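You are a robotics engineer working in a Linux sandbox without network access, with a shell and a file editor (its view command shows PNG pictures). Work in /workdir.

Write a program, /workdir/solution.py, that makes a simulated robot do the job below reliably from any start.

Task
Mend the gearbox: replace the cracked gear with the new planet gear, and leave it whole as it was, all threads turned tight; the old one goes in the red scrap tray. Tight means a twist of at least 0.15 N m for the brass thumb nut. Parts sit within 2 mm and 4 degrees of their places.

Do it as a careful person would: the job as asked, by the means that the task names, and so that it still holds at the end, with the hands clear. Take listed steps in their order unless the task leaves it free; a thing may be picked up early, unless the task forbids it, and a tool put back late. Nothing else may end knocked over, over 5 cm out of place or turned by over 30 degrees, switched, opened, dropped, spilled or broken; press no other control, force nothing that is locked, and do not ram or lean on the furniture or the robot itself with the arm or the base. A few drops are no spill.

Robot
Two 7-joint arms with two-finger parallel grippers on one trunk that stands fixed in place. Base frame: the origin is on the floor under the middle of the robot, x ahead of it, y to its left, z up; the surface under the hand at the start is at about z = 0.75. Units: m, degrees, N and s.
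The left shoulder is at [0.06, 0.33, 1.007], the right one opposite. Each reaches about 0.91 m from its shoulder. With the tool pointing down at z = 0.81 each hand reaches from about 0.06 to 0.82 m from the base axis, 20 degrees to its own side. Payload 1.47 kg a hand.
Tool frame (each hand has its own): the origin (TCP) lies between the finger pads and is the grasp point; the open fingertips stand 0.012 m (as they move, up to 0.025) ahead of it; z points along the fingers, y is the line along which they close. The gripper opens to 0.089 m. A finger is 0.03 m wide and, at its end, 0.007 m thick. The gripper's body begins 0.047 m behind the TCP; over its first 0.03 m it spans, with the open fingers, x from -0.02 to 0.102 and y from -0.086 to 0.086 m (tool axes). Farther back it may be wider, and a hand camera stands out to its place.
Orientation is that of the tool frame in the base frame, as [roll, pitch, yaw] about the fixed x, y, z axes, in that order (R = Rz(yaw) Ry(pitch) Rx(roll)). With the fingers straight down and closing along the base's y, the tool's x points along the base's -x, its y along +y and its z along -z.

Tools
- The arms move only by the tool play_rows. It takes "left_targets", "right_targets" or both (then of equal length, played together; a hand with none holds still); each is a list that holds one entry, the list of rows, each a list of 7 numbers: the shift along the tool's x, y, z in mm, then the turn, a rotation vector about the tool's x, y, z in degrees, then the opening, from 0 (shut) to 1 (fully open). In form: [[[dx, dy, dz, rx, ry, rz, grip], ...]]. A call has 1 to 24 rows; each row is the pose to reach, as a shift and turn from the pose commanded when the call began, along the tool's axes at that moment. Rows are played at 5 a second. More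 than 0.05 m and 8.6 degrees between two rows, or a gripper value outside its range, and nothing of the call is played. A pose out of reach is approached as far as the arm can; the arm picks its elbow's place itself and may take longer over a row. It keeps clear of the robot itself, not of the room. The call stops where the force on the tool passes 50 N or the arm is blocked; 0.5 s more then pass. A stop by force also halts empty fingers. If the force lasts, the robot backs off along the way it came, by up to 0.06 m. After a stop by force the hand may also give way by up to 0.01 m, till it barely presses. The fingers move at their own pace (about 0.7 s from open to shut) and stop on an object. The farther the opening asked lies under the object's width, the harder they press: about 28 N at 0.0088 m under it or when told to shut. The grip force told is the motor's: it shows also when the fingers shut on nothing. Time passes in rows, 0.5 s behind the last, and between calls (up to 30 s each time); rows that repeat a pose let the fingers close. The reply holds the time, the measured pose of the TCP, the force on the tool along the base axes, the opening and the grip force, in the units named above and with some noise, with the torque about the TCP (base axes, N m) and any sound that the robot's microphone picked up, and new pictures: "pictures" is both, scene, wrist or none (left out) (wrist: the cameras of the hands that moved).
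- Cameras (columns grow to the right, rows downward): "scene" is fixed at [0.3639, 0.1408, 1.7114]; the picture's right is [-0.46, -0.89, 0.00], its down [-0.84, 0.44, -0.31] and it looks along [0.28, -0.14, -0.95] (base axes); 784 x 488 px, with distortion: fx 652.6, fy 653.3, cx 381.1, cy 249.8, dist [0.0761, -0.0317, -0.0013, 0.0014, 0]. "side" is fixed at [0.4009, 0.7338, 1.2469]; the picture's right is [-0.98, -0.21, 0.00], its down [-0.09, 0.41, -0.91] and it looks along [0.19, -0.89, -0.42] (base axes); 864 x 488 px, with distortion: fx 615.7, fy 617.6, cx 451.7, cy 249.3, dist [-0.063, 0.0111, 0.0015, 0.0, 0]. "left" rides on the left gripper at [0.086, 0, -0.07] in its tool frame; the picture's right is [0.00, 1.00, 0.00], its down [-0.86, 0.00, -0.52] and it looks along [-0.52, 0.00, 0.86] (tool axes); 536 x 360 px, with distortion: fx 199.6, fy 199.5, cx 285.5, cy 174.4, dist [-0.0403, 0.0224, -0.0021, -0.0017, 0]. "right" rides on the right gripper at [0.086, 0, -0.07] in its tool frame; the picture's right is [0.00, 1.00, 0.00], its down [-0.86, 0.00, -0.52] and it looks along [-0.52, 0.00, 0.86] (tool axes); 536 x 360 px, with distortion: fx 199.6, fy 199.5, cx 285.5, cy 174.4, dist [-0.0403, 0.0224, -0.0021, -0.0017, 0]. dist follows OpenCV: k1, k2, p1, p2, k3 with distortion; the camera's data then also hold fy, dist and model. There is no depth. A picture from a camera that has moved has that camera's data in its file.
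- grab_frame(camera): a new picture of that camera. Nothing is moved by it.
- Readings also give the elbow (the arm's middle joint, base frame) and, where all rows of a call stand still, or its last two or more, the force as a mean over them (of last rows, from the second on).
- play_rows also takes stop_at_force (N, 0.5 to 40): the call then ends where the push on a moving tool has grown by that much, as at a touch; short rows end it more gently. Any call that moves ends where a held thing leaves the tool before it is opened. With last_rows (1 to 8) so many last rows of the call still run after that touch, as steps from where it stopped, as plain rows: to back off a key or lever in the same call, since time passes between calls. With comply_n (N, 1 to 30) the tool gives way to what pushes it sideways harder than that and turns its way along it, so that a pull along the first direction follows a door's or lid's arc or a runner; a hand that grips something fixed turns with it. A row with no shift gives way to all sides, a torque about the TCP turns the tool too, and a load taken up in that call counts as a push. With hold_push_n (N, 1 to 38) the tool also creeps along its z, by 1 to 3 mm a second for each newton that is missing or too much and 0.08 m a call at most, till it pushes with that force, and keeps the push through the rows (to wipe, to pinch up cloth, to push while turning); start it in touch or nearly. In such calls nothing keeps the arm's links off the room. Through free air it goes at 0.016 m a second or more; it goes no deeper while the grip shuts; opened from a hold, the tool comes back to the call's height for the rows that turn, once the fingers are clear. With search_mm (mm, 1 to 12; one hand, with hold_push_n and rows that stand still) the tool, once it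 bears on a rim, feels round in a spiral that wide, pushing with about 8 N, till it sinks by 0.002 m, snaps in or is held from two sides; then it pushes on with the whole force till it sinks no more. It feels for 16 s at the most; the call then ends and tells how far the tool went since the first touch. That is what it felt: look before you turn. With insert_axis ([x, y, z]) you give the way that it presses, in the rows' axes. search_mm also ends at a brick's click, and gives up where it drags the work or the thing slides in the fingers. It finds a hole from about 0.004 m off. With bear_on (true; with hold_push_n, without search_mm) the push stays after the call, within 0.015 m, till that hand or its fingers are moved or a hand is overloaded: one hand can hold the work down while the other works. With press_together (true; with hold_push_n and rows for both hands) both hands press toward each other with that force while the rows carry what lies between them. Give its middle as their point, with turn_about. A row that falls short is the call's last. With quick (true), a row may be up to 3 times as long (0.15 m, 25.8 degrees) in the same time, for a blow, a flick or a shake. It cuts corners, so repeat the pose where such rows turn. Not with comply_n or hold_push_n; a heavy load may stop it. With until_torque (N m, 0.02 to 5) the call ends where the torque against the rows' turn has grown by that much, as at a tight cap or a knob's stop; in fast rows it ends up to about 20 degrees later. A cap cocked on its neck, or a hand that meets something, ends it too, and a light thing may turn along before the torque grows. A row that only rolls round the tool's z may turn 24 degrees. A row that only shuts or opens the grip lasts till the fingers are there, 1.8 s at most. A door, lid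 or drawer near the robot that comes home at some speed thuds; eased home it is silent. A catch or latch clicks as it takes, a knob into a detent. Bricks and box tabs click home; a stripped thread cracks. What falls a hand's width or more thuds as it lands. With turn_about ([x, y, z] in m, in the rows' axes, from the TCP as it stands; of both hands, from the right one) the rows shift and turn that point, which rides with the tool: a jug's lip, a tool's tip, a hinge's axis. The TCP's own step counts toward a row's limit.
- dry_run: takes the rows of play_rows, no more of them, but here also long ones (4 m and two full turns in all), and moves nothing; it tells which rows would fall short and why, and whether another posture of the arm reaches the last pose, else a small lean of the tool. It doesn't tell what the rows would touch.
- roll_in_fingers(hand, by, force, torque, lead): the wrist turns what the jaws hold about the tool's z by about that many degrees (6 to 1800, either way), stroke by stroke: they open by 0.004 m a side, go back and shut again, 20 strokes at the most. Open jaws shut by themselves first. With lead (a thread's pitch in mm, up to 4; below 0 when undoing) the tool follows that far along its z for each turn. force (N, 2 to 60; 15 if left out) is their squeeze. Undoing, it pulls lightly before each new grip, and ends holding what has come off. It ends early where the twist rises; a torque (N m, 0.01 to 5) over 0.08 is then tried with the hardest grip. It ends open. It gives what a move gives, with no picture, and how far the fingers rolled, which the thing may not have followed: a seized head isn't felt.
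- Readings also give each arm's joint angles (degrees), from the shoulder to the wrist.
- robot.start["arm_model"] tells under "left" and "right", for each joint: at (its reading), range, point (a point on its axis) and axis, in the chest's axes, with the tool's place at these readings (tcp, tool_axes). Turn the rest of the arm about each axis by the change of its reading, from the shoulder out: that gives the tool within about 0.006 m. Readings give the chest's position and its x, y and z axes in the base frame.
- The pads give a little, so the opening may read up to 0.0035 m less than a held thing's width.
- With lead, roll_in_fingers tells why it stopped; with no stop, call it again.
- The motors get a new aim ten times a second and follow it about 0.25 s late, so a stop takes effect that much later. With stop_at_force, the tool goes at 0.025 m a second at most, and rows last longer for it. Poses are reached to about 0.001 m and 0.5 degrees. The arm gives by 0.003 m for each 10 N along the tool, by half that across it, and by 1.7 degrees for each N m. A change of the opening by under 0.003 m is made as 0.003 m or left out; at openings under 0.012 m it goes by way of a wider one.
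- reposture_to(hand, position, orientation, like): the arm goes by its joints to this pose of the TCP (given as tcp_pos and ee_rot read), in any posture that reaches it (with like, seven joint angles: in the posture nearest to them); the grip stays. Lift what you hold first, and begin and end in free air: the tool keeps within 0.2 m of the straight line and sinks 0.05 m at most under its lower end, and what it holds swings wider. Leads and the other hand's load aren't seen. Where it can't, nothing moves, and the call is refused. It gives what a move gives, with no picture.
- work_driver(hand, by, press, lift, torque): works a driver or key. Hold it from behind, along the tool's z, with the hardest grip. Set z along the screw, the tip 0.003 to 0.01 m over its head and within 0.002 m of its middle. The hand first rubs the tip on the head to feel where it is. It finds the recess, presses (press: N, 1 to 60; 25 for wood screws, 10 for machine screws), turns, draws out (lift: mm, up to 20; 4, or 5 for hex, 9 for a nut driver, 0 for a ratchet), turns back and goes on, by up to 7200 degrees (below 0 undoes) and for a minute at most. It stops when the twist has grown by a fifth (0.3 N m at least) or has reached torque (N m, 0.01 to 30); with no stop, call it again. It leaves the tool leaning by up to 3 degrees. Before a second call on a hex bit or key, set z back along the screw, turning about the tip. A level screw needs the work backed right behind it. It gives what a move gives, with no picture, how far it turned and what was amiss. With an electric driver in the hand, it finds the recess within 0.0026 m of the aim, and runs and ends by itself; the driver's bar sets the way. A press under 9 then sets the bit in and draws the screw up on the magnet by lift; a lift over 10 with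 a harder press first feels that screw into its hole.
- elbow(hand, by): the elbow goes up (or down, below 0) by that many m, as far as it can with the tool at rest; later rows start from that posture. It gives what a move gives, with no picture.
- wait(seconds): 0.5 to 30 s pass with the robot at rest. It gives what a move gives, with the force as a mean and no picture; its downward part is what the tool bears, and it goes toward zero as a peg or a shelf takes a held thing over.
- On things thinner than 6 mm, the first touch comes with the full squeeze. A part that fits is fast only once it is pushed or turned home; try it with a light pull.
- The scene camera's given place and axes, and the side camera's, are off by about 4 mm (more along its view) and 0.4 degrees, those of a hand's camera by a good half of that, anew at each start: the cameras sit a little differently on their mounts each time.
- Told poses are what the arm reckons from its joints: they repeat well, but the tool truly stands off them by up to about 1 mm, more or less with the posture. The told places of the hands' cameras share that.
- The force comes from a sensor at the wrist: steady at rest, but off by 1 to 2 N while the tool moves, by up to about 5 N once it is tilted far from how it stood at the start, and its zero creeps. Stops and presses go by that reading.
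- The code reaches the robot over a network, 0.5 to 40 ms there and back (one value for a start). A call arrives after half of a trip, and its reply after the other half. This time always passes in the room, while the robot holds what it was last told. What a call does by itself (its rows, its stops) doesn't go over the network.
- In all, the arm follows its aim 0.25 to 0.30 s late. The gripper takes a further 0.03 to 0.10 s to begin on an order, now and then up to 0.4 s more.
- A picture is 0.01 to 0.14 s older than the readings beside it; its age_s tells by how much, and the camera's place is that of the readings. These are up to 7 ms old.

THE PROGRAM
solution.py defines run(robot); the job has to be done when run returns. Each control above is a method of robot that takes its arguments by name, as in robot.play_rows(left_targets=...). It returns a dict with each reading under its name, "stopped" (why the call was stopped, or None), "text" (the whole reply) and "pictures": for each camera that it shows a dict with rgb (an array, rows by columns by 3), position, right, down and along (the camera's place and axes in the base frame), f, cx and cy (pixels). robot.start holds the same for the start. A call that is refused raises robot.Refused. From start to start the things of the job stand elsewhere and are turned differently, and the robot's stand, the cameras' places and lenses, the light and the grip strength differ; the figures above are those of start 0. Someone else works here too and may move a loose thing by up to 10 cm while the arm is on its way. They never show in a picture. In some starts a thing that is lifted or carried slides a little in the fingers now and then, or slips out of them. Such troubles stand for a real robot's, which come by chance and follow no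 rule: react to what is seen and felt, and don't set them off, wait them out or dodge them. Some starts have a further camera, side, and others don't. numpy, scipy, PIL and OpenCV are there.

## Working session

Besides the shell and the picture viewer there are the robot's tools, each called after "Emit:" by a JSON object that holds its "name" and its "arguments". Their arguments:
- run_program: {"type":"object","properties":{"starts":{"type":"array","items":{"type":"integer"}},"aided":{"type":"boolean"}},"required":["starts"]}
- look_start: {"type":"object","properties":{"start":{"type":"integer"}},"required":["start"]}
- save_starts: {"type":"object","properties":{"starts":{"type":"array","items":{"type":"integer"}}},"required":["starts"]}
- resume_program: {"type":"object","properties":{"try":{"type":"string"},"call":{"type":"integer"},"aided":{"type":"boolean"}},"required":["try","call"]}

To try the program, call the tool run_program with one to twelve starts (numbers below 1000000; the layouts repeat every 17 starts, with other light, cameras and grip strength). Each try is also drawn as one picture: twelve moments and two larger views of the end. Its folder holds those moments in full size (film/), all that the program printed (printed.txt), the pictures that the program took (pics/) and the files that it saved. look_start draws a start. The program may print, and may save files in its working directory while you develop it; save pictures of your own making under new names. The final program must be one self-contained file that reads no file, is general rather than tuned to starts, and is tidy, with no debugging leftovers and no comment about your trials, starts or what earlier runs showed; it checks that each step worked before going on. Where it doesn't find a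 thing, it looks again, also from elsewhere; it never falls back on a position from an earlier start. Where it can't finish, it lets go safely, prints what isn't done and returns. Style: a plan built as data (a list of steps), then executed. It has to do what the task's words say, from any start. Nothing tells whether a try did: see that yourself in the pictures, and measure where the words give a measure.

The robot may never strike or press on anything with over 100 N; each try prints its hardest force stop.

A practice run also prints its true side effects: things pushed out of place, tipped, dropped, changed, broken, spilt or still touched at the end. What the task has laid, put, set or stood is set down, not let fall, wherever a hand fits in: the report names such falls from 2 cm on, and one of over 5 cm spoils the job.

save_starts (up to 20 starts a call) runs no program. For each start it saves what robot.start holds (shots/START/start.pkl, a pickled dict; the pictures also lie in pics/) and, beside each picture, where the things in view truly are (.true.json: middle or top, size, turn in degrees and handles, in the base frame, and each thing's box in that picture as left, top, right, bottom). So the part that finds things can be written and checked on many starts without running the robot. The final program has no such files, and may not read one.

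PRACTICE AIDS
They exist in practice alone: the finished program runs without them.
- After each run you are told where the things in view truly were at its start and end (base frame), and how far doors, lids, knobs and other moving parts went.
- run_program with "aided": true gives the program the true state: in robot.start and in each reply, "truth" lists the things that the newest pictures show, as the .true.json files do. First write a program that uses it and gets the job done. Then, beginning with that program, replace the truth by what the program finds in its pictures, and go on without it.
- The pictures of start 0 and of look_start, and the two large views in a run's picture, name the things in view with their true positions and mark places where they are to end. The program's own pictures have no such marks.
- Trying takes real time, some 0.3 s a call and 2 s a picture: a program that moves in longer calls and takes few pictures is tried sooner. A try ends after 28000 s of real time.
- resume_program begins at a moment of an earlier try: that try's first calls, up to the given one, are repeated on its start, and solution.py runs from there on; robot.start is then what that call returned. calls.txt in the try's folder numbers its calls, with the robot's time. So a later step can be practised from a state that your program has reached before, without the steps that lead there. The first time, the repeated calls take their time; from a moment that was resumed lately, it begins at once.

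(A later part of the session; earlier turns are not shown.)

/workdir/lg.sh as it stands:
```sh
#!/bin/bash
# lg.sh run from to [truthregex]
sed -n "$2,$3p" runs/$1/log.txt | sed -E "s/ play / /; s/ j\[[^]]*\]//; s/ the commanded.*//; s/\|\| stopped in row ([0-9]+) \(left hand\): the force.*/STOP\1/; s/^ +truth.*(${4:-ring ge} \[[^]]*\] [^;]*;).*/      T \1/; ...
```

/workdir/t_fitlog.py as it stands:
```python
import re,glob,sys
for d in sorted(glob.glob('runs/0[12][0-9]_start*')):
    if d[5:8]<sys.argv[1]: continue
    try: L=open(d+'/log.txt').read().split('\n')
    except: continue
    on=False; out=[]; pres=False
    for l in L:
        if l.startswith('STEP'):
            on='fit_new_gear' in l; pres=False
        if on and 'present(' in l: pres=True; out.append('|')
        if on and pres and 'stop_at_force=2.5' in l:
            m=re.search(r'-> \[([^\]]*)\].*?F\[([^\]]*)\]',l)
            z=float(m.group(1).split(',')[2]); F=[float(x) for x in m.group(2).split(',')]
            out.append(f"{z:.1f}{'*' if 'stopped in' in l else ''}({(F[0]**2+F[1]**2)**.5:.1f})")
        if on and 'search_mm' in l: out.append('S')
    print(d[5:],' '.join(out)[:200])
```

```bash
cd /workdir && cat src/60_steps.py
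```

```text
# ---------------------------------------------------------------- the steps of the job

def tuck_elbows(shop):
    for arm in shop.arms:
        arm.tuck_elbow()


def find_gearbox(shop):
    """Pick out the blue cover, and choose the arm that is to work on the gearbox."""
    def pictures():
        shop.use(None)
        yield shop.fixed_view()
        for arm in shop.arms:
            yield arm.look()
        for arm in shop.arms:
            point = np.array([0.55, 0.1 * arm.side, BENCH_Z + 0.3])
            shop.use(arm).travel(point, arm.yaw_at(point, 30))
            yield arm.look()

    for view in pictures():
        for place in shop.cover.hints(view, np.array([0.55, 0, BENCH_Z + COVER_TOP - COVER_HEIGHT]), 0.35):
            shop.centre = at(place, BENCH_Z)
            for arm in shop.arms:
                far_side = at(place + 0.025 * unit(heading(place - arm.shoulder)), shop.ceiling)
                if arm.reaches(far_side, arm.yaw_at(place, 30)):
                    shop.main, arm.leans, arm.most_swing = arm, (-60, 35), 360
                    return
    raise Halt("no gearbox is to be seen within reach")


def measure_gearbox(shop):
    """See the nuts from several sides and touch one: that gives the studs' places and the camera's true mount."""
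    arm, sightings, ears = shop.use(shop.main), [], 0
    arm.opening, arm.mount, top = 0.6, np.zeros(6), None
    for swing in (30, 150, 270, 330, 210, 90):
        yaw = arm.yaw_at(shop.centre, swing)
        arm.travel(at(shop.centre + 0.02 * unit(yaw), shop.ceiling), yaw)
        view = arm.look()
        for place in shop.cover.hints(view, shop.centre + UP * (COVER_TOP - COVER_HEIGHT), 0.03, 0.001)[:1]:
            top = at(place, shop.centre[2] + NUT_TOP)
            brass = Nut.colour(view.around(top, np.linspace(0.024, 0.036, 5))[0]).mean(1)
            shop.turn += wrap(ripple(brass, 3)[0] - shop.turn, 120)
            holes = [find_hole(view, stud, NUT_HOLE, 0.007, Nut.colour, rim=3.0) for stud in studs_of(top, shop.turn)]
            sightings += [(view, k, view.project(hole)) for k, hole in enumerate(holes) if hole is not None]
            ears += painted(view.around(at(top, shop.centre[2] + RING_TOP), [0.069, 0.071])[0], GREEN).mean(1)
            shop.centre = at(top, shop.centre[2])
        if len(sightings) >= 7:
            break
    else:
        raise Again("the nuts did not show clearly")
    _, top, shop.turn, _ = calibrate(sightings, top, shop.turn, 0.005)

    nut = min(studs_of(top, shop.turn), key=lambda stud: apart(stud, arm.shoulder))
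    yaw = arm.yaw_at(nut, 30)
    arm.opening = 0.0
    arm.travel(at(nut, shop.ceiling), yaw)
    arm.lower(nut + UP * 0.008, yaw)
    if not arm.touch(nut - UP * 0.008, yaw):
        raise Again("the nut was not where it seemed")
    top = at(top, arm.lowest)
    arm.rise(shop.ceiling)

    arm.mount, top, shop.turn, miss = calibrate(sightings, top, shop.turn, 0.0003)
    if miss > 2.5:
        raise Again("the pictures of the nuts do not agree")
    shop.centre, shop.ears = top - UP * NUT_TOP, ripple(ears, 2)[0]
    for number, nut in enumerate(shop.nuts):
        nut.seat = shop.stud(number, STUD_TOP)
        nut.stand(shop.stud(number, COVER_TOP), fitted=True)
    shop.cover.seat, shop.cover.turn = shop.centre + UP * PIN_TOP, shop.turn
    shop.cover.stand(shop.cover.seat, fitted=True)


def take_stock(shop):
    """Map the bench, find the tray and the new gear, and keep a place free for the cover."""
    views, wanted = [], (shop.tray, shop.new_gear)
    for view in shop.overviews(shop.main):
        views.append(view)
        shop.map_bench(views)
        for part in wanted:
            seen = [(apart(hint, view.place), hint) for view in views for hint in shop.hints(part, view)[:1]]
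            part.place = min(seen, key=lambda s: s[0], default=(0, None))[1]
        if len(views) > 3 and all(part.place is not None for part in wanted):
            for place, radius in [(part.place, part.radius) for part in wanted] + [(shop.centre, 0.075)]:
                shop.clutter &= shop.beyond(place, radius + 0.025)
            spot = shop.free_spot(shop.cover, shop.centre + [-0.03, 0, 0], lambda spot: shop.easy(shop.main, shop.cover, spot))
            if spot is not None:
                shop.kept[shop.cover] = spot
                return
    raise Halt("the scrap tray, the new gear or room for the cover is not to be seen")


def stroke_ends(arm, stud):
    """The least and the greatest yaw that the wrist allows over a stud."""
    return sorted(arm.yaw_at(stud, swing) for swing in (24, 336))


def on_thread(arm):
    """Pull lightly at the nut in the hand: one that is on its thread does not come along."""
    before = arm.tip
    arm.move(before + UP * 0.003)
    arm.held.fitted = arm.tip[2] - before[2] < 0.001
    if arm.held.fitted:
        arm.move(before)
    return arm.held.fitted


def grip_nut(shop, nut, yaw):
    """Take a nut that is on its stud, with the wrist rolled to `yaw`; if it is in the hand, it is let go first."""
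    arm, tip = shop.use(shop.main), nut.place + UP * nut.clearance
    if arm.held:
        arm.held = None
        arm.grip(nut.opening)
        arm.spin(yaw - arm.yaw)
        arm.move(tip, yaw, 0)
    else:
        arm.opening = nut.opening
        arm.travel(at(tip, shop.ceiling), yaw)
        arm.lower(tip, yaw)
    arm.seize(nut)


def turn_nut(shop, nut, yaw, **stops):
    """Turn the nut in the hand till the hand stands at `yaw`, following the thread."""
    arm = shop.main
    before = arm.yaw
    stopped = arm.spin(yaw - before, rise=THREAD_PITCH * (yaw - before) / 360, **stops)
    height = nut.place[2] + THREAD_PITCH * (arm.yaw - before) / 360
    nut.place = at(nut.place, np.clip(height, shop.centre[2] + COVER_TOP, shop.centre[2] + STUD_TOP))
    return stopped


def take_off_nut(shop, number):
    arm, nut = shop.main, shop.nuts[number]
    first, last = stroke_ends(arm, nut.seat)
    for _ in range(12):
        if not nut.fitted:
            return
        grip_nut(shop, nut, first)
        turn_nut(shop, nut, last)
        if not on_thread(arm):
            shop.put_aside(arm)
    raise Halt(f"{nut.name} does not come off")


def lift_out(shop, part, tip, yaw):
    """Take a part that sits on the pins, and draw it straight up."""
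    arm = shop.use(shop.main)
    arm.opening = PIN_OPENING
    arm.travel(at(tip, shop.ceiling), yaw)
    arm.lower(tip, yaw)
    arm.seize(part)
    part.fitted = False
    if arm.move(at(tip, shop.passing_height(arm)), yaw, 0, step=0.005, stop_at_force=12):
        part.astray = True
        arm.release()
        raise Again(f"{part.name} sticks")


def handy_yaw(arm, point, yaws):
    """Of several yaws, the one that needs the least roll from the wrist's rest."""
    return min((yaw for yaw in yaws if 12 <= arm.swing(point, yaw) <= 348), key=lambda yaw: arm.swing(point, yaw))


def take_off_cover(shop):
    arm, cover = shop.main, shop.cover
    if cover.fitted:
        yaw = handy_yaw(arm, shop.centre, shop.turn + np.array([0, 120, 240]))
        lift_out(shop, cover, cover.place + cover.grip_circle * unit(yaw) + UP * 0.0015, yaw)
        shop.put_aside(arm)


def look_into_gearbox(shop):
    """Pictures from straight above the gearbox, with the hand turned another way for each."""
    arm = shop.use(shop.main)
    for swing in (30, 150, 270):
        yaw, arm.opening = arm.yaw_at(shop.centre, swing), 0.6
        arm.travel(at(shop.centre + 0.06 * unit(yaw), shop.ceiling), yaw)
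        yield arm.look()


def find_cracked_gear(shop):
    """The cracked gear is the one planet that has not the colour of the new one; the others show how the teeth mesh."""
    old, new, seats = shop.old_gear, shop.new_gear, [shop.stud(k, PLATE_TOP) for k in range(3)]
    for view in look_into_gearbox(shop):
        faces = np.array([view.around(seat + UP * TEETH_HEIGHT, [0.012, 0.014])[0] for seat in seats])
        warmth = np.median((faces[..., 0] - faces[..., 2]) / (faces[..., 0] + 25), axis=(1, 2))
        gap, *sound = np.argsort(warmth)
        if warmth[sound[0]] > max(0.2, 2 * warmth[gap]):
            break
    else:
        raise Again("it is not clear which gear is the cracked one")
    shop.gap, old.seat, new.seat = int(gap), seats[gap], seats[gap]
    old.stand(old.seat, fitted=True)
    one, other = (new.teeth(view, seats[k]) - shop.turn - 120 * k for k in sound)
    new.mesh = one + wrap(other - one, new.PITCH) / 2


def hub_grip(shop, gear):
    """Fingertips and yaw for a gear that is down on its pin; the gear learns how it must sit in the fingers for that."""
    arm, seat, outward = shop.main, gear.seat, shop.turn + 120 * shop.gap
    yaw = handy_yaw(arm, seat, [outward, outward + 180])
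    gear.set_back, gear.swing = abs(gear.set_back) * (1 if yaw == outward else -1), arm.swing(seat, yaw)
    return seat - gear.set_back * unit(yaw) + UP * (TEETH_HEIGHT + 0.003), yaw


def in_tray(shop):
    """Look whether the cracked gear lies in the tray."""
    tray, gear, view = shop.tray, shop.old_gear, shop.locate(shop.tray)
    return tray.holds(view, gear) or gear.measure(view, tray.place + UP * TRAY_FLOOR, 0.025) is not None


def scrap_cracked_gear(shop):
    arm, gear, tray = shop.main, shop.old_gear, shop.tray
    if in_tray(shop) and not gear.fitted:
        return
    if gear.fitted:
        lift_out(shop, gear, *hub_grip(shop, gear))
        if shop.best_grip(arm, tray, 0) is None:
            shop.put_aside(arm, shop.arms)
    if not arm.held:
        gear.swing = 35.0
        shop.locate(gear)
        grips = (shop.best_grip(arm, gear, lean) for lean in LEANS for arm in shop.arms if shop.best_grip(arm, tray, lean))
        grip = next(filter(None, grips), None)
        if grip is None:
            shop.fetch(gear)
            shop.put_aside(shop.main, shop.arms)
            raise Again("no hand reached both the cracked gear and the tray")
        shop.take(gear, grip)
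        arm = grip.arm
    _, _, tip, yaw, lean = shop.best_grip(arm, tray, round(arm.lean / 5) * 5)
    arm.travel(at(tip, shop.passing_height(arm)), yaw, lean)
    found = tray.measure(arm.glance(), tray.place, 0.02)
    if found is None:
        raise Again("the tray is not where it was")
    tray.place, tray.turn = found
    shop.set_down(arm, tray.place + UP * TRAY_FLOOR)
    if not in_tray(shop):
        raise Again("the cracked gear is not to be seen in the tray")


def study_grasp(arm):
    """See how the part in the hand lies in the fingers."""
    found = arm.held.measure_held(arm.glance(), *arm.grasp())
    if found is None:
        raise Again(f"{arm.held.name} does not lie right in the fingers")
    arm.note_grasp(*found)


def present(shop, place, yaw):
    """Bring the part in the main hand over a place, just above the studs, and take a last look at it."""
    arm = shop.main
    arm.travel(at(arm.tip_for(place, yaw), shop.passing_height(arm)), yaw)
    study_grasp(arm)


def feel_for_hole(arm, radius):
    arm.play([np.zeros(6)] * 4, hold_push_n=4, search_mm=radius)


def mesh_gear(arm, seat, yaw):
    """Push the gear in the hand down its pin, turning it a little either way while it rests on the teeth of the others.

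    Once among the teeth it is not lifted again, for the loose ring gear would come along.
    """
    for nudge in (0, 3, -3, 6, -6, 9, -9):
        height = arm.grasp()[0][2] - seat[2]
        if height < 0.002:
            return
        if nudge:
            height += 0.0015 * (height > TEETH_HEIGHT - 0.0015)
            arm.move(arm.tip_for(seat + UP * height, yaw + nudge), yaw + nudge, 0)
        arm.touch(arm.tip - UP * (height + 0.003), yaw + nudge, force=7)
    if arm.grasp()[0][2] - seat[2] > 0.002:
        raise Again("the new gear does not go down on its pin")


def fit_new_gear(shop):
    arm, gear, seat = shop.main, shop.new_gear, shop.new_gear.seat
    if gear.fitted:
        return
    _, yaw = hub_grip(shop, gear)
    shop.fetch(gear)
    present(shop, seat, yaw)
    yaw += wrap(gear.mesh - arm.lag, gear.PITCH)
    aim = arm.tip_for(seat, yaw)
    arm.move(at(aim, arm.tip[2]), yaw, 0)
    arm.lower(aim + UP * (PIN_TOP - PLATE_TOP + 0.004), yaw)
    arm.touch(aim - UP * 0.003, yaw)
    if arm.tip[2] - aim[2] > TEETH_HEIGHT + 0.004:
        feel_for_hole(arm, 2)
    mesh_gear(arm, seat, yaw)
    arm.release()
    gear.place, gear.fitted = seat, arm.touch(arm.tip - UP * 0.006, arm.yaw) and arm.lowest < seat[2] + TEETH_HEIGHT + 0.002
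    gear.astray = not gear.fitted
    arm.rise(shop.ceiling)
    if gear.astray:
        raise Again("the new gear does not sit on the plate")


def fit_cover(shop):
    arm, cover, seat = shop.main, shop.cover, shop.cover.seat
    if cover.fitted:
        return
    yaw = handy_yaw(arm, seat, shop.turn + np.array([0, 120, 240]))
    cover.swing = arm.swing(seat, yaw)
    shop.fetch(cover)
    as_it_was = shop.turn - arm.lag
    if arm.reaches(arm.tip_for(seat, as_it_was), as_it_was):
        yaw = as_it_was
    present(shop, seat, yaw)
    yaw += wrap(shop.turn - yaw - arm.lag, 120)
    lean = arm.upright if abs(arm.upright) > 1.5 else 0
    aim = arm.tip_for(seat, yaw, lean)
    arm.move(at(aim, arm.tip[2] - 0.001), yaw, lean)
    arm.touch(aim - UP * 0.003, yaw, lean)
    if arm.tip[2] - aim[2] > 0.002:
        feel_for_hole(arm, 3)
        arm.touch(at(arm.tip, aim[2] - 0.003), yaw, lean)
    if arm.tip[2] - aim[2] > 0.002:
        raise Again("the cover does not go down on the studs")
    arm.release()
    arm.rise(shop.centre[2] + STUD_TOP + 0.015)
    top = shop.centre + UP * COVER_TOP
    arm.opening = 0.0
    arm.move(at(top, arm.tip[2]), yaw, 0)
    cover.fitted = arm.touch(top - UP * 0.005, yaw, force=4) and arm.lowest < top[2] + 0.002
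    cover.place, cover.turn, cover.astray = seat, shop.turn, not cover.fitted
    arm.rise(shop.ceiling)
    if cover.astray:
        raise Again("the cover does not sit on the pins")


def start_nut(shop, nut, stud):
    """Set the nut in the hand on its stud and turn it till it has caught the thread."""
    arm, missed = shop.main, False
    last, first = stroke_ends(arm, stud)
    for _ in range(4):
        present(shop, stud, first)
        aim = arm.tip_for(stud, first)
        arm.move(aim + UP * 0.008, first, 0)
        if not arm.touch(aim - UP * 0.005, first, force=2):
            break
        if arm.tip[2] - aim[2] > 0.0015:
            arm.offset[2] += arm.tip[2] - aim[2]    # it has slid down in the fingers, and so seemed to lie off to one side
            study_grasp(arm)
            arm.move(arm.tip_for(stud, first), first, 0)
        if missed:
            feel_for_hole(arm, 3)
        arm.play([[0, 0, 1, 0, 0, 0]])
        nut.place, missed = stud, True
        turn_nut(shop, nut, last, until_torque=0.1)
        if on_thread(arm):
            return
    raise Again(f"{nut.name} did not catch its thread")


def twist_home(arm):
    """Tighten in small steps. Returns the greatest twist felt, which stays small if the nut is not yet down."""
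    most = 0.0
    for count in range(16):
        arm.spin(-4, step=2)
        twist = arm.read("torque")[2]
        if twist > TWIST or (most > 0.17 and twist < most - 0.02) or (count > 9 and most < 0.05):
            return max(most, twist)
        most = max(most, twist)
    return most


def screw_on_nut(shop, number):
    arm, nut = shop.main, shop.nuts[number]
    last, first = stroke_ends(arm, nut.seat)
    if nut.fitted:
        grip_nut(shop, nut, first)
        turn_nut(shop, nut, last, until_torque=0.1)
        on_thread(arm)
    else:
        nut.swing = arm.swing(nut.seat, first)
        shop.fetch(nut)
    if not nut.fitted:
        start_nut(shop, nut, nut.seat)
    for _ in range(12):
        grip_nut(shop, nut, first)
        if turn_nut(shop, nut, last, until_torque=0.1):
            if arm.yaw - last < 70:
                grip_nut(shop, nut, first)
            if twist_home(arm) > 0.165:
                break
    else:
        raise Halt(f"{nut.name} does not get tight")
    if nut.place[2] > shop.centre[2] + COVER_TOP + 0.0015:
        take_off_nut(shop, number)
        raise Again(f"{nut.name} jammed before it was down")
    arm.held = None
    arm.grip(nut.opening)
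    arm.rise(shop.ceiling)


def look_over(shop):
    """Check that every nut shows where it belongs, and that the cracked gear is still in the tray."""
    scrap_cracked_gear(shop)
    unseen = shop.nuts
    for view in look_into_gearbox(shop):
        unseen = [nut for nut in unseen if nut.measure(view, at(nut.seat, shop.centre[2] + COVER_TOP), 0.004) is None]
        if not unseen:
            return
    raise Halt(f"{unseen[0].name} does not show in its place")


def stand_back(shop):
    shop.use(None)
```

```bash
cd /workdir && cat src/70_plan.py; ./lg.sh 029_start47 570 612 planet | cut -c1-260
```

```text
# ---------------------------------------------------------------- the plan

def make_plan(swapped=False):
    """The job as a list of steps: what each does, the function that does it, and that function's arguments.

    With `swapped`, the new gear is in already, and the gearbox is only opened and closed once more.
    """
    prepare = [
        ("tuck the elbows in", tuck_elbows),
        ("find the gearbox", find_gearbox),
        ("measure the gearbox", measure_gearbox),
        ("find the tray, the new gear and room to work", take_stock),
    ]
    open_up = [
        *[(f"take off nut {k + 1}", take_off_nut, k) for k in range(3)],
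        ("take off the cover", take_off_cover),
    ]
    swap = [
        ("find the cracked gear", find_cracked_gear),
        ("put the cracked gear in the tray", scrap_cracked_gear),
        ("fit the new gear", fit_new_gear),
    ]
    close_up = [
        ("put the cover back", fit_cover),
        *[(f"screw on nut {k + 1} and tighten it", screw_on_nut, k) for k in range(3)],
        ("look the work over", look_over),
        ("stand back", stand_back),
    ]
    return open_up + close_up if swapped else prepare + open_up + swap + close_up


def clear_hands(shop):
    """Bring both hands up out of the work, empty and at ease: what they hold is put down on the bench."""
    for arm in shop.arms:
        if arm.held and arm.held.fitted:
            arm.release()
        if shop.centre is not None and arm.tip[2] < shop.ceiling - 0.003:
            arm.rise(shop.ceiling, stop_at_force=15)
        if arm.cramped:
            arm.park()
            arm.tuck_elbow()
        if arm.held:
            arm.held.astray = True
            shop.put_aside(arm)


def attempt(shop, step, arguments):
    """Do one step with empty hands and nothing lying astray, and try afresh after a mishap."""
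    for _ in range(8):
        try:
            clear_hands(shop)
            for part in shop.parts:
                if part.astray and not (part.covered and shop.cover.fitted):
                    retrieve(shop, part)
            return step(shop, *arguments)
        except Again as mishap:
            reason = mishap
            print(f"trying again: {mishap}")
    raise Halt(reason)


def give_up(shop):
    """Let go of everything, on the bench or else on whatever is below, and stand back."""
    troubles = (Again, Halt, shop.robot.Refused)
    with suppress(*troubles):
        clear_hands(shop)
    for arm in shop.arms:
        with suppress(*troubles):
            if arm.held:
                arm.move(at(arm.tip, BENCH_Z), step=0.005, stop_at_force=3)
                arm.release()
        with suppress(*troubles):
            arm.park()


def run(robot):
    shop, plan, reopened = Workshop(robot), make_plan(), 0
    while plan:
        _, step, *arguments = plan[0]
        try:
            attempt(shop, step, arguments)
            plan.pop(0)
        except (Halt, robot.Refused) as reason:
            if isinstance(reason, Trapped) and reopened < 2:
                print(f"opening the gearbox again: {reason}")
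                plan, reopened = make_plan(swapped=True), reopened + 1
            else:
                give_up(shop)
                print(f"stopped: {reason}; not done: {', '.join(name for name, *_ in plan)}")
                return
    print("the gearbox is mended")
 fit_pose(,new gear,(pic382,pic385,pic388,pic392),[434.   87.9 768.1]) = (002875,[378.8 111.1 765.3],axis[0.73 0.23 0.65])
 fit_pose(,new gear,(pic382,pic385,pic388,pic392),[ 366.9 -111.1  770. ]) = (0.734,[ 376.8 -108.2  770.3],axis[-0.98 -0.21 03])
 best_pinch(,new gear) = (28.29,left,[ 373.1 -108.9  768.3],11.9,20,0.055)
 #393 t731 l n1 [0.2,0.2,-10.2,0,0,0.1,0.6] -> [394.7,-81.9,910.1] [179.9,0,65.7] F[0,-0.1,0] T0.01 w54.8 
 #394 t733 l n7 [-41.5,-19.7,0,0,0,45.0,0.6] -> [359.7,-111.3,909.5] [179.9,-0.1,20.8] F[0,-0.2,-0.5] T0.01 w54.8 
 #395 t735 l n8 [0,0,0,0,0,188.8,0.6] -> [360.2,-112.1,910.2] [180.0,0.3,-168.3] F[-0.1,-0.3,-0.4] T0.02 w54.8 
 #396 t736 l n1 [0.1,0,0,0,0.1,0,0.6] -> [360.2,-111.9,909.9] [179.9,0.2,-168.1] F[-0.2,-0.2,-0.4] T0.01 w54.8 
 #397 t737 l n3 [8.6,0,1.5,0,-20.0,0,0.6] -> [352.5,-112.9,908.1] [179.7,20.1,-168.0] F[-0.5,-0.2,-0.7] T0.01 w54.8 
 #398 t740 l n8 [27.3,-0.1,74.3,0.1,0,0,0.6] -> [351.4,-113.6,828.9] [179.8,19.9,-168.1] F[0.1,-0.5,-0.6] T0.03 w54.8 stop_at_force=6
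 #399 t742 l n4 [0,0,31.9,0,0,0,0.6] -> [361.4,-111.4,798.8] [179.8,19.9,-168.2] F[0,-0.3,-0.3] T0.02 w54.8 stop_at_force=4
 #400 t744 l n8 [-0.1,0,8.0,0,0,0,0.6] -> [364.6,-110.8,792.0] [179.8,19.9,-168.1] F[-0.1,-0.3,-0.2] T0.02 w54.8 stop_at_force=3
 #401 t746 l n1 [0,0,0,0,0,0,0] -> [364.6,-110.9,792.1] [179.8,19.9,-168.1] F[-0.1,-0.4,-0.1] T0.03 w38.9 
 #402 t748 l n9 [0.1,0,-40.3,0.1,0,0,0] -> [351.2,-113.4,830.0] [179.9,19.9,-168.1] F[0.1,-0.5,-0.5] T0.03 w38.9 stop_at_force=12
 take_stray(,new gear,(28.29,left,[ 373.1 -108.9  768.3],11.9,20,0.055)) = None
 free_spot(,new gear,[461.5 -50.2 752.1],) = [ 345.7 -190.3  752.1]
 #403 t750 l n2 [-20.2,0.3,-55.3,0,0.1,0,0] -> [351.0,-112.5,888.0] [179.9,19.9,-168.1] F[0.1,0.2,-0.7] T0.0 w38.9 
 #404 t752 l n3 [-8.3,0.8,2.0,0,19.9,0,0] -> [358.5,-110.6,889.5] [-179.6,-0.1,-168.2] F[0,-0.3,-0.5] T0.01 w38.9 
 #405 t754 l n8 [30.1,-76.0,-0.5,0,0,-58.1,0] -> [344.9,-191.1,890.2] [179.9,0.1,-110.2] F[-0.1,-0.2,-0.2] T0.01 w38.9 
 #406 t756 l n9 [-21.7,-0.1,12.5,0,60.0,0,0] -> [352.4,-171.3,878.8] [-179.7,-60.1,-110.4] F[0.1,-0.4,-0.1] T0.0 w38.9 
 #407 t760 l n8 [-65.2,0,37.5,0,0,0,0] -> [353.3,-171.1,802.3] [-179.7,-60.0,-110.3] F[0.3,-0.3,-0.2] T02 w38.9 stop_at_force=6
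 #408 t764 l n17 [-14.8,-0.2,8.6,-0.1,0,0.1,0] -> [352.8,-170.9,785.2] [-179.8,-60.0,-110.3] F[0.2,-0.5,-0.4] T03 w38.9 stop_at_force=2.5
 #409 t767 l n16 [-13.7,0.3,7.9,0.1,0,-0.1,0] -> [353.0,-171.2,775.1] [-179.8,-60.0,-110.3] F[0.3,-0.2,0.2] T04 w38.9 stop_at_force=2.5 STOP14
 #410 t768 l n1 [0,0,0,0,0,0,0.6] -> [352.9,-171.2,775.1] [-179.8,-60.0,-110.3] F[0.2,-0.6,-0.4] T02 w48.8 
 #411 t770 l n4 [88.7,-0.2,-51.2,-0.2,0,0,0.6] -> [353.3,-170.8,877.8] [-179.9,-59.9,-110.2] F[0.3,-0.5,0.2] T03 w48.8 
 set_down(,left,[ 345.7 -190.3  752.1]) = None
 #412 t772 l n8 [21.6,-0.2,12.0,0,-60.0,-0.1,0.6] -> [346.3,-190.5,890.3] [179.8,-0.2,-110.1] F[-0.4,-0.4,-0.1] T0.02 w48.8 
 #413 t773 l n4 [-0.6,0,-106.7,0,0.2,-0.1,0.6] -> [346.6,-189.3,996.7] [179.7,-0.3,-110.1] F[0.4,-0.5,-0.7] T0.02 w48.5 
 #414 t775 l n4 [0,0,0,0,0,86.0,0.6] -> [345.8,-189.7,997.1] [-179.9,-0.2,163.8] F[0.1,-0.5,-0.2] T0.02 w48.8 
 #415 t779 l n17 [101.2,470.2,-146.5,-0.2,-0.2,-44.0,0.6] -> [379.7,290.5,1142.2] [-179.8,0,-152.1] F[-0.2,-0.7,-0.1] T0.03 w48.8 
 #416 t780 repo l n1 [] -> [379.8,290.2,1142.9] [-179.8,0,-152.2] F[0.2,-0.7,-0.3] T0.02 w48.8 
 #417 t784 l n18 [271.3,-377.7,244.2,-0.2,0.1,58.9,1.0] -> [317.0,-171.2,897.2] [179.7,-0.2,148.8] F[-0.2,-1.0,-0.3] T0.02 w88.8 
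 #418 t785 l n2 [0,0,0,0,0,0,1.0] -> [316.9,-170.4,897.5] [179.7,-0.1,148.9] F[-0.1,-0.7,-0.6] T0.02 w88.8 pictures=wrist
 truth sun gea [586,-20,811] -93/0; planet  [616,-20,811] 14/0; planet  [345,-190,760] 2/0; planet  [571,-46,811] -111/0; ring ge [585,-19,811] -89/0; gearbox [387,0,754] -105/0; brass t [64
 #419 t786 l n2 [0,0,0,0,0,-45.0,1.0] -> [316.9,-170.1,897.7] [179.6,-0.2,-165.9] F[-0.2,-0.4,-0.3] T0.02 w88.8 
 #420 t788 l n6 [0.3,-49.7,-1.1,0.1,0,-45.0,1.0] -> [328.5,-218.8,898.6] [179.8,-0.1,-120.9] F[-0.4,-0.6,-0.5] T0.01 w88.8 
 #421 t789 l n2 [0,0,0,0,0,0,1.0] -> [328.5,-218.8,898.9] [179.8,-0.1,-121.0] F[-0.3,-0.7,-0.5] T0.01 w88.8 pictures=wrist
 truth sun gea [586,-20,811] -93/0; planet  [616,-20,811] 14/0; planet  [345,-190,760] 2/0; planet  [571,-46,811] -111/0; ring ge [585,-19,811] -89/0; gearbox [387,0,754] -105/0; brass t [64
 #422 t790 l n2 [0,0,0,0,0,-44.9,1.0] -> [329.1,-218.6,899.3] [179.7,-0.1,-76.1] F[0,-0.6,-0.4] T0.01 w88.8 
 #423 t791 l n6 [0.1,-49.3,-0.5,0.1,0,-45.1,1.0] -> [359.9,-210.9,899.5] [-179.9,-0.2,-47.0] F[0,-0.4,-0.5] T0.02 w88.8  || left hand out of reach,approached as far as the arm can: row 5 (ro
 survey(,[ 346.3 -189.3  758.9]) !! Again('the left hand did not get where it was sent')
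 retrieve(,new gear) !! Again('the left hand did not get where it was sent')
PRINT trying again: the left hand did not get where it was sent
 #424 t792 l n4 [0.3,-0.2,-97.5,-0.1,0,0,1.0] -> [359.7,-210.7,903.4] [-179.9,-0.2,-47.1] F[0.2,-0.4,-0.4] T0.01 w88.8  || left hand out of reach,approached as far as the arm can: row 1 (row
```

```bash
cd /workdir; ./ev.py 029_start63 | cut -c1-220; python3 t_fitlog.py 029 2>&1 | tail -30 | cut -c1-200
```

```text
== runs/029_start63
 305[9] INJECTED drop of the cracked gear at [622.9 54.3 811.6] row 9
  fit (0.8484,[621.1 57.2 810.9],axis[-0.08 -0.04 1. ]) | true cracked [621, 56, 821] 124/0
  fit (1.191,[477.8 111.6 750. ],axis[0.03 0.01 1. ]) | true cracked [477, 111, 760] 124/0
 476[11] INJECTED drop of the cover at [601.6 185.3 846.1] row 3
  fit (1.6,[637.7 95.3 828.6],axis[ 0. -0.02 -1. ]) | true gearbox [637, 94, 825] -118/0
 520[11]  best_pinch(,cover) = (20.37,left,[595.2 124.5 818.9],233.6,0,0.02311) [6.9s]
  fit (1.968,[576.9 180.3 758.2],axis[ 0.01 -0.01 -1. ]) | true gearbox [577, 179, 756] -112/0
 619[12] INJECTED drop of the first nut at [667.2 29.4 844.9] row 1
  fit (0.9163,[667.3 31.2 833.8],axis[-0.04 -0.06 1. ]) | true brass t [666, 30, 842] -62/0
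 714[13] INJECTED drop of the second nut at [621.6 56.2 846.1] row 2
  fit (0.9144,[622.7 56.6 833.6],axis[-0.09 0.04 0.99]) | true brass t [621, 56, 842] -84/0
 874[16] PRINT the gearbox is mended
029_start47 | 812.0(0.4) 807.7*(0.3) 785.2(0.5) 775.1*(0.4)
029_start48 | 858.1*(0.4) S 836.5*(0.7)
029_start49 | 870.3(0.3) 850.3(0.3) 845.7*(0.4) 798.2(0.2) 791.5*(0.2) 787.1*(0.4) | 854.8*(3.8) S 836.5*(0.7)
029_start50 | 855.1*(0.7) S 835.7*(0.3)
029_start51 | 869.4(0.5) 849.5(0.8) 835.9*(0.5)
029_start52 | 869.3(0.7) 849.8(0.9) 836.1*(0.8)
029_start53 | 791.7(0.4) 783.6*(0.7) 786.5(0.8) 777.8*(0.8) 787.0*(0.6) | 857.9*(0.8) S 835.8*(0.8)
029_start55 | 847.9(0.2) 837.9*(0.3) 835.9*(0.5)
029_start59 | 857.2*(0.6) S 835.4*(0.7)
029_start63 | 846.8(0.3) 837.1*(0.1) 834.9*(0.6)
```

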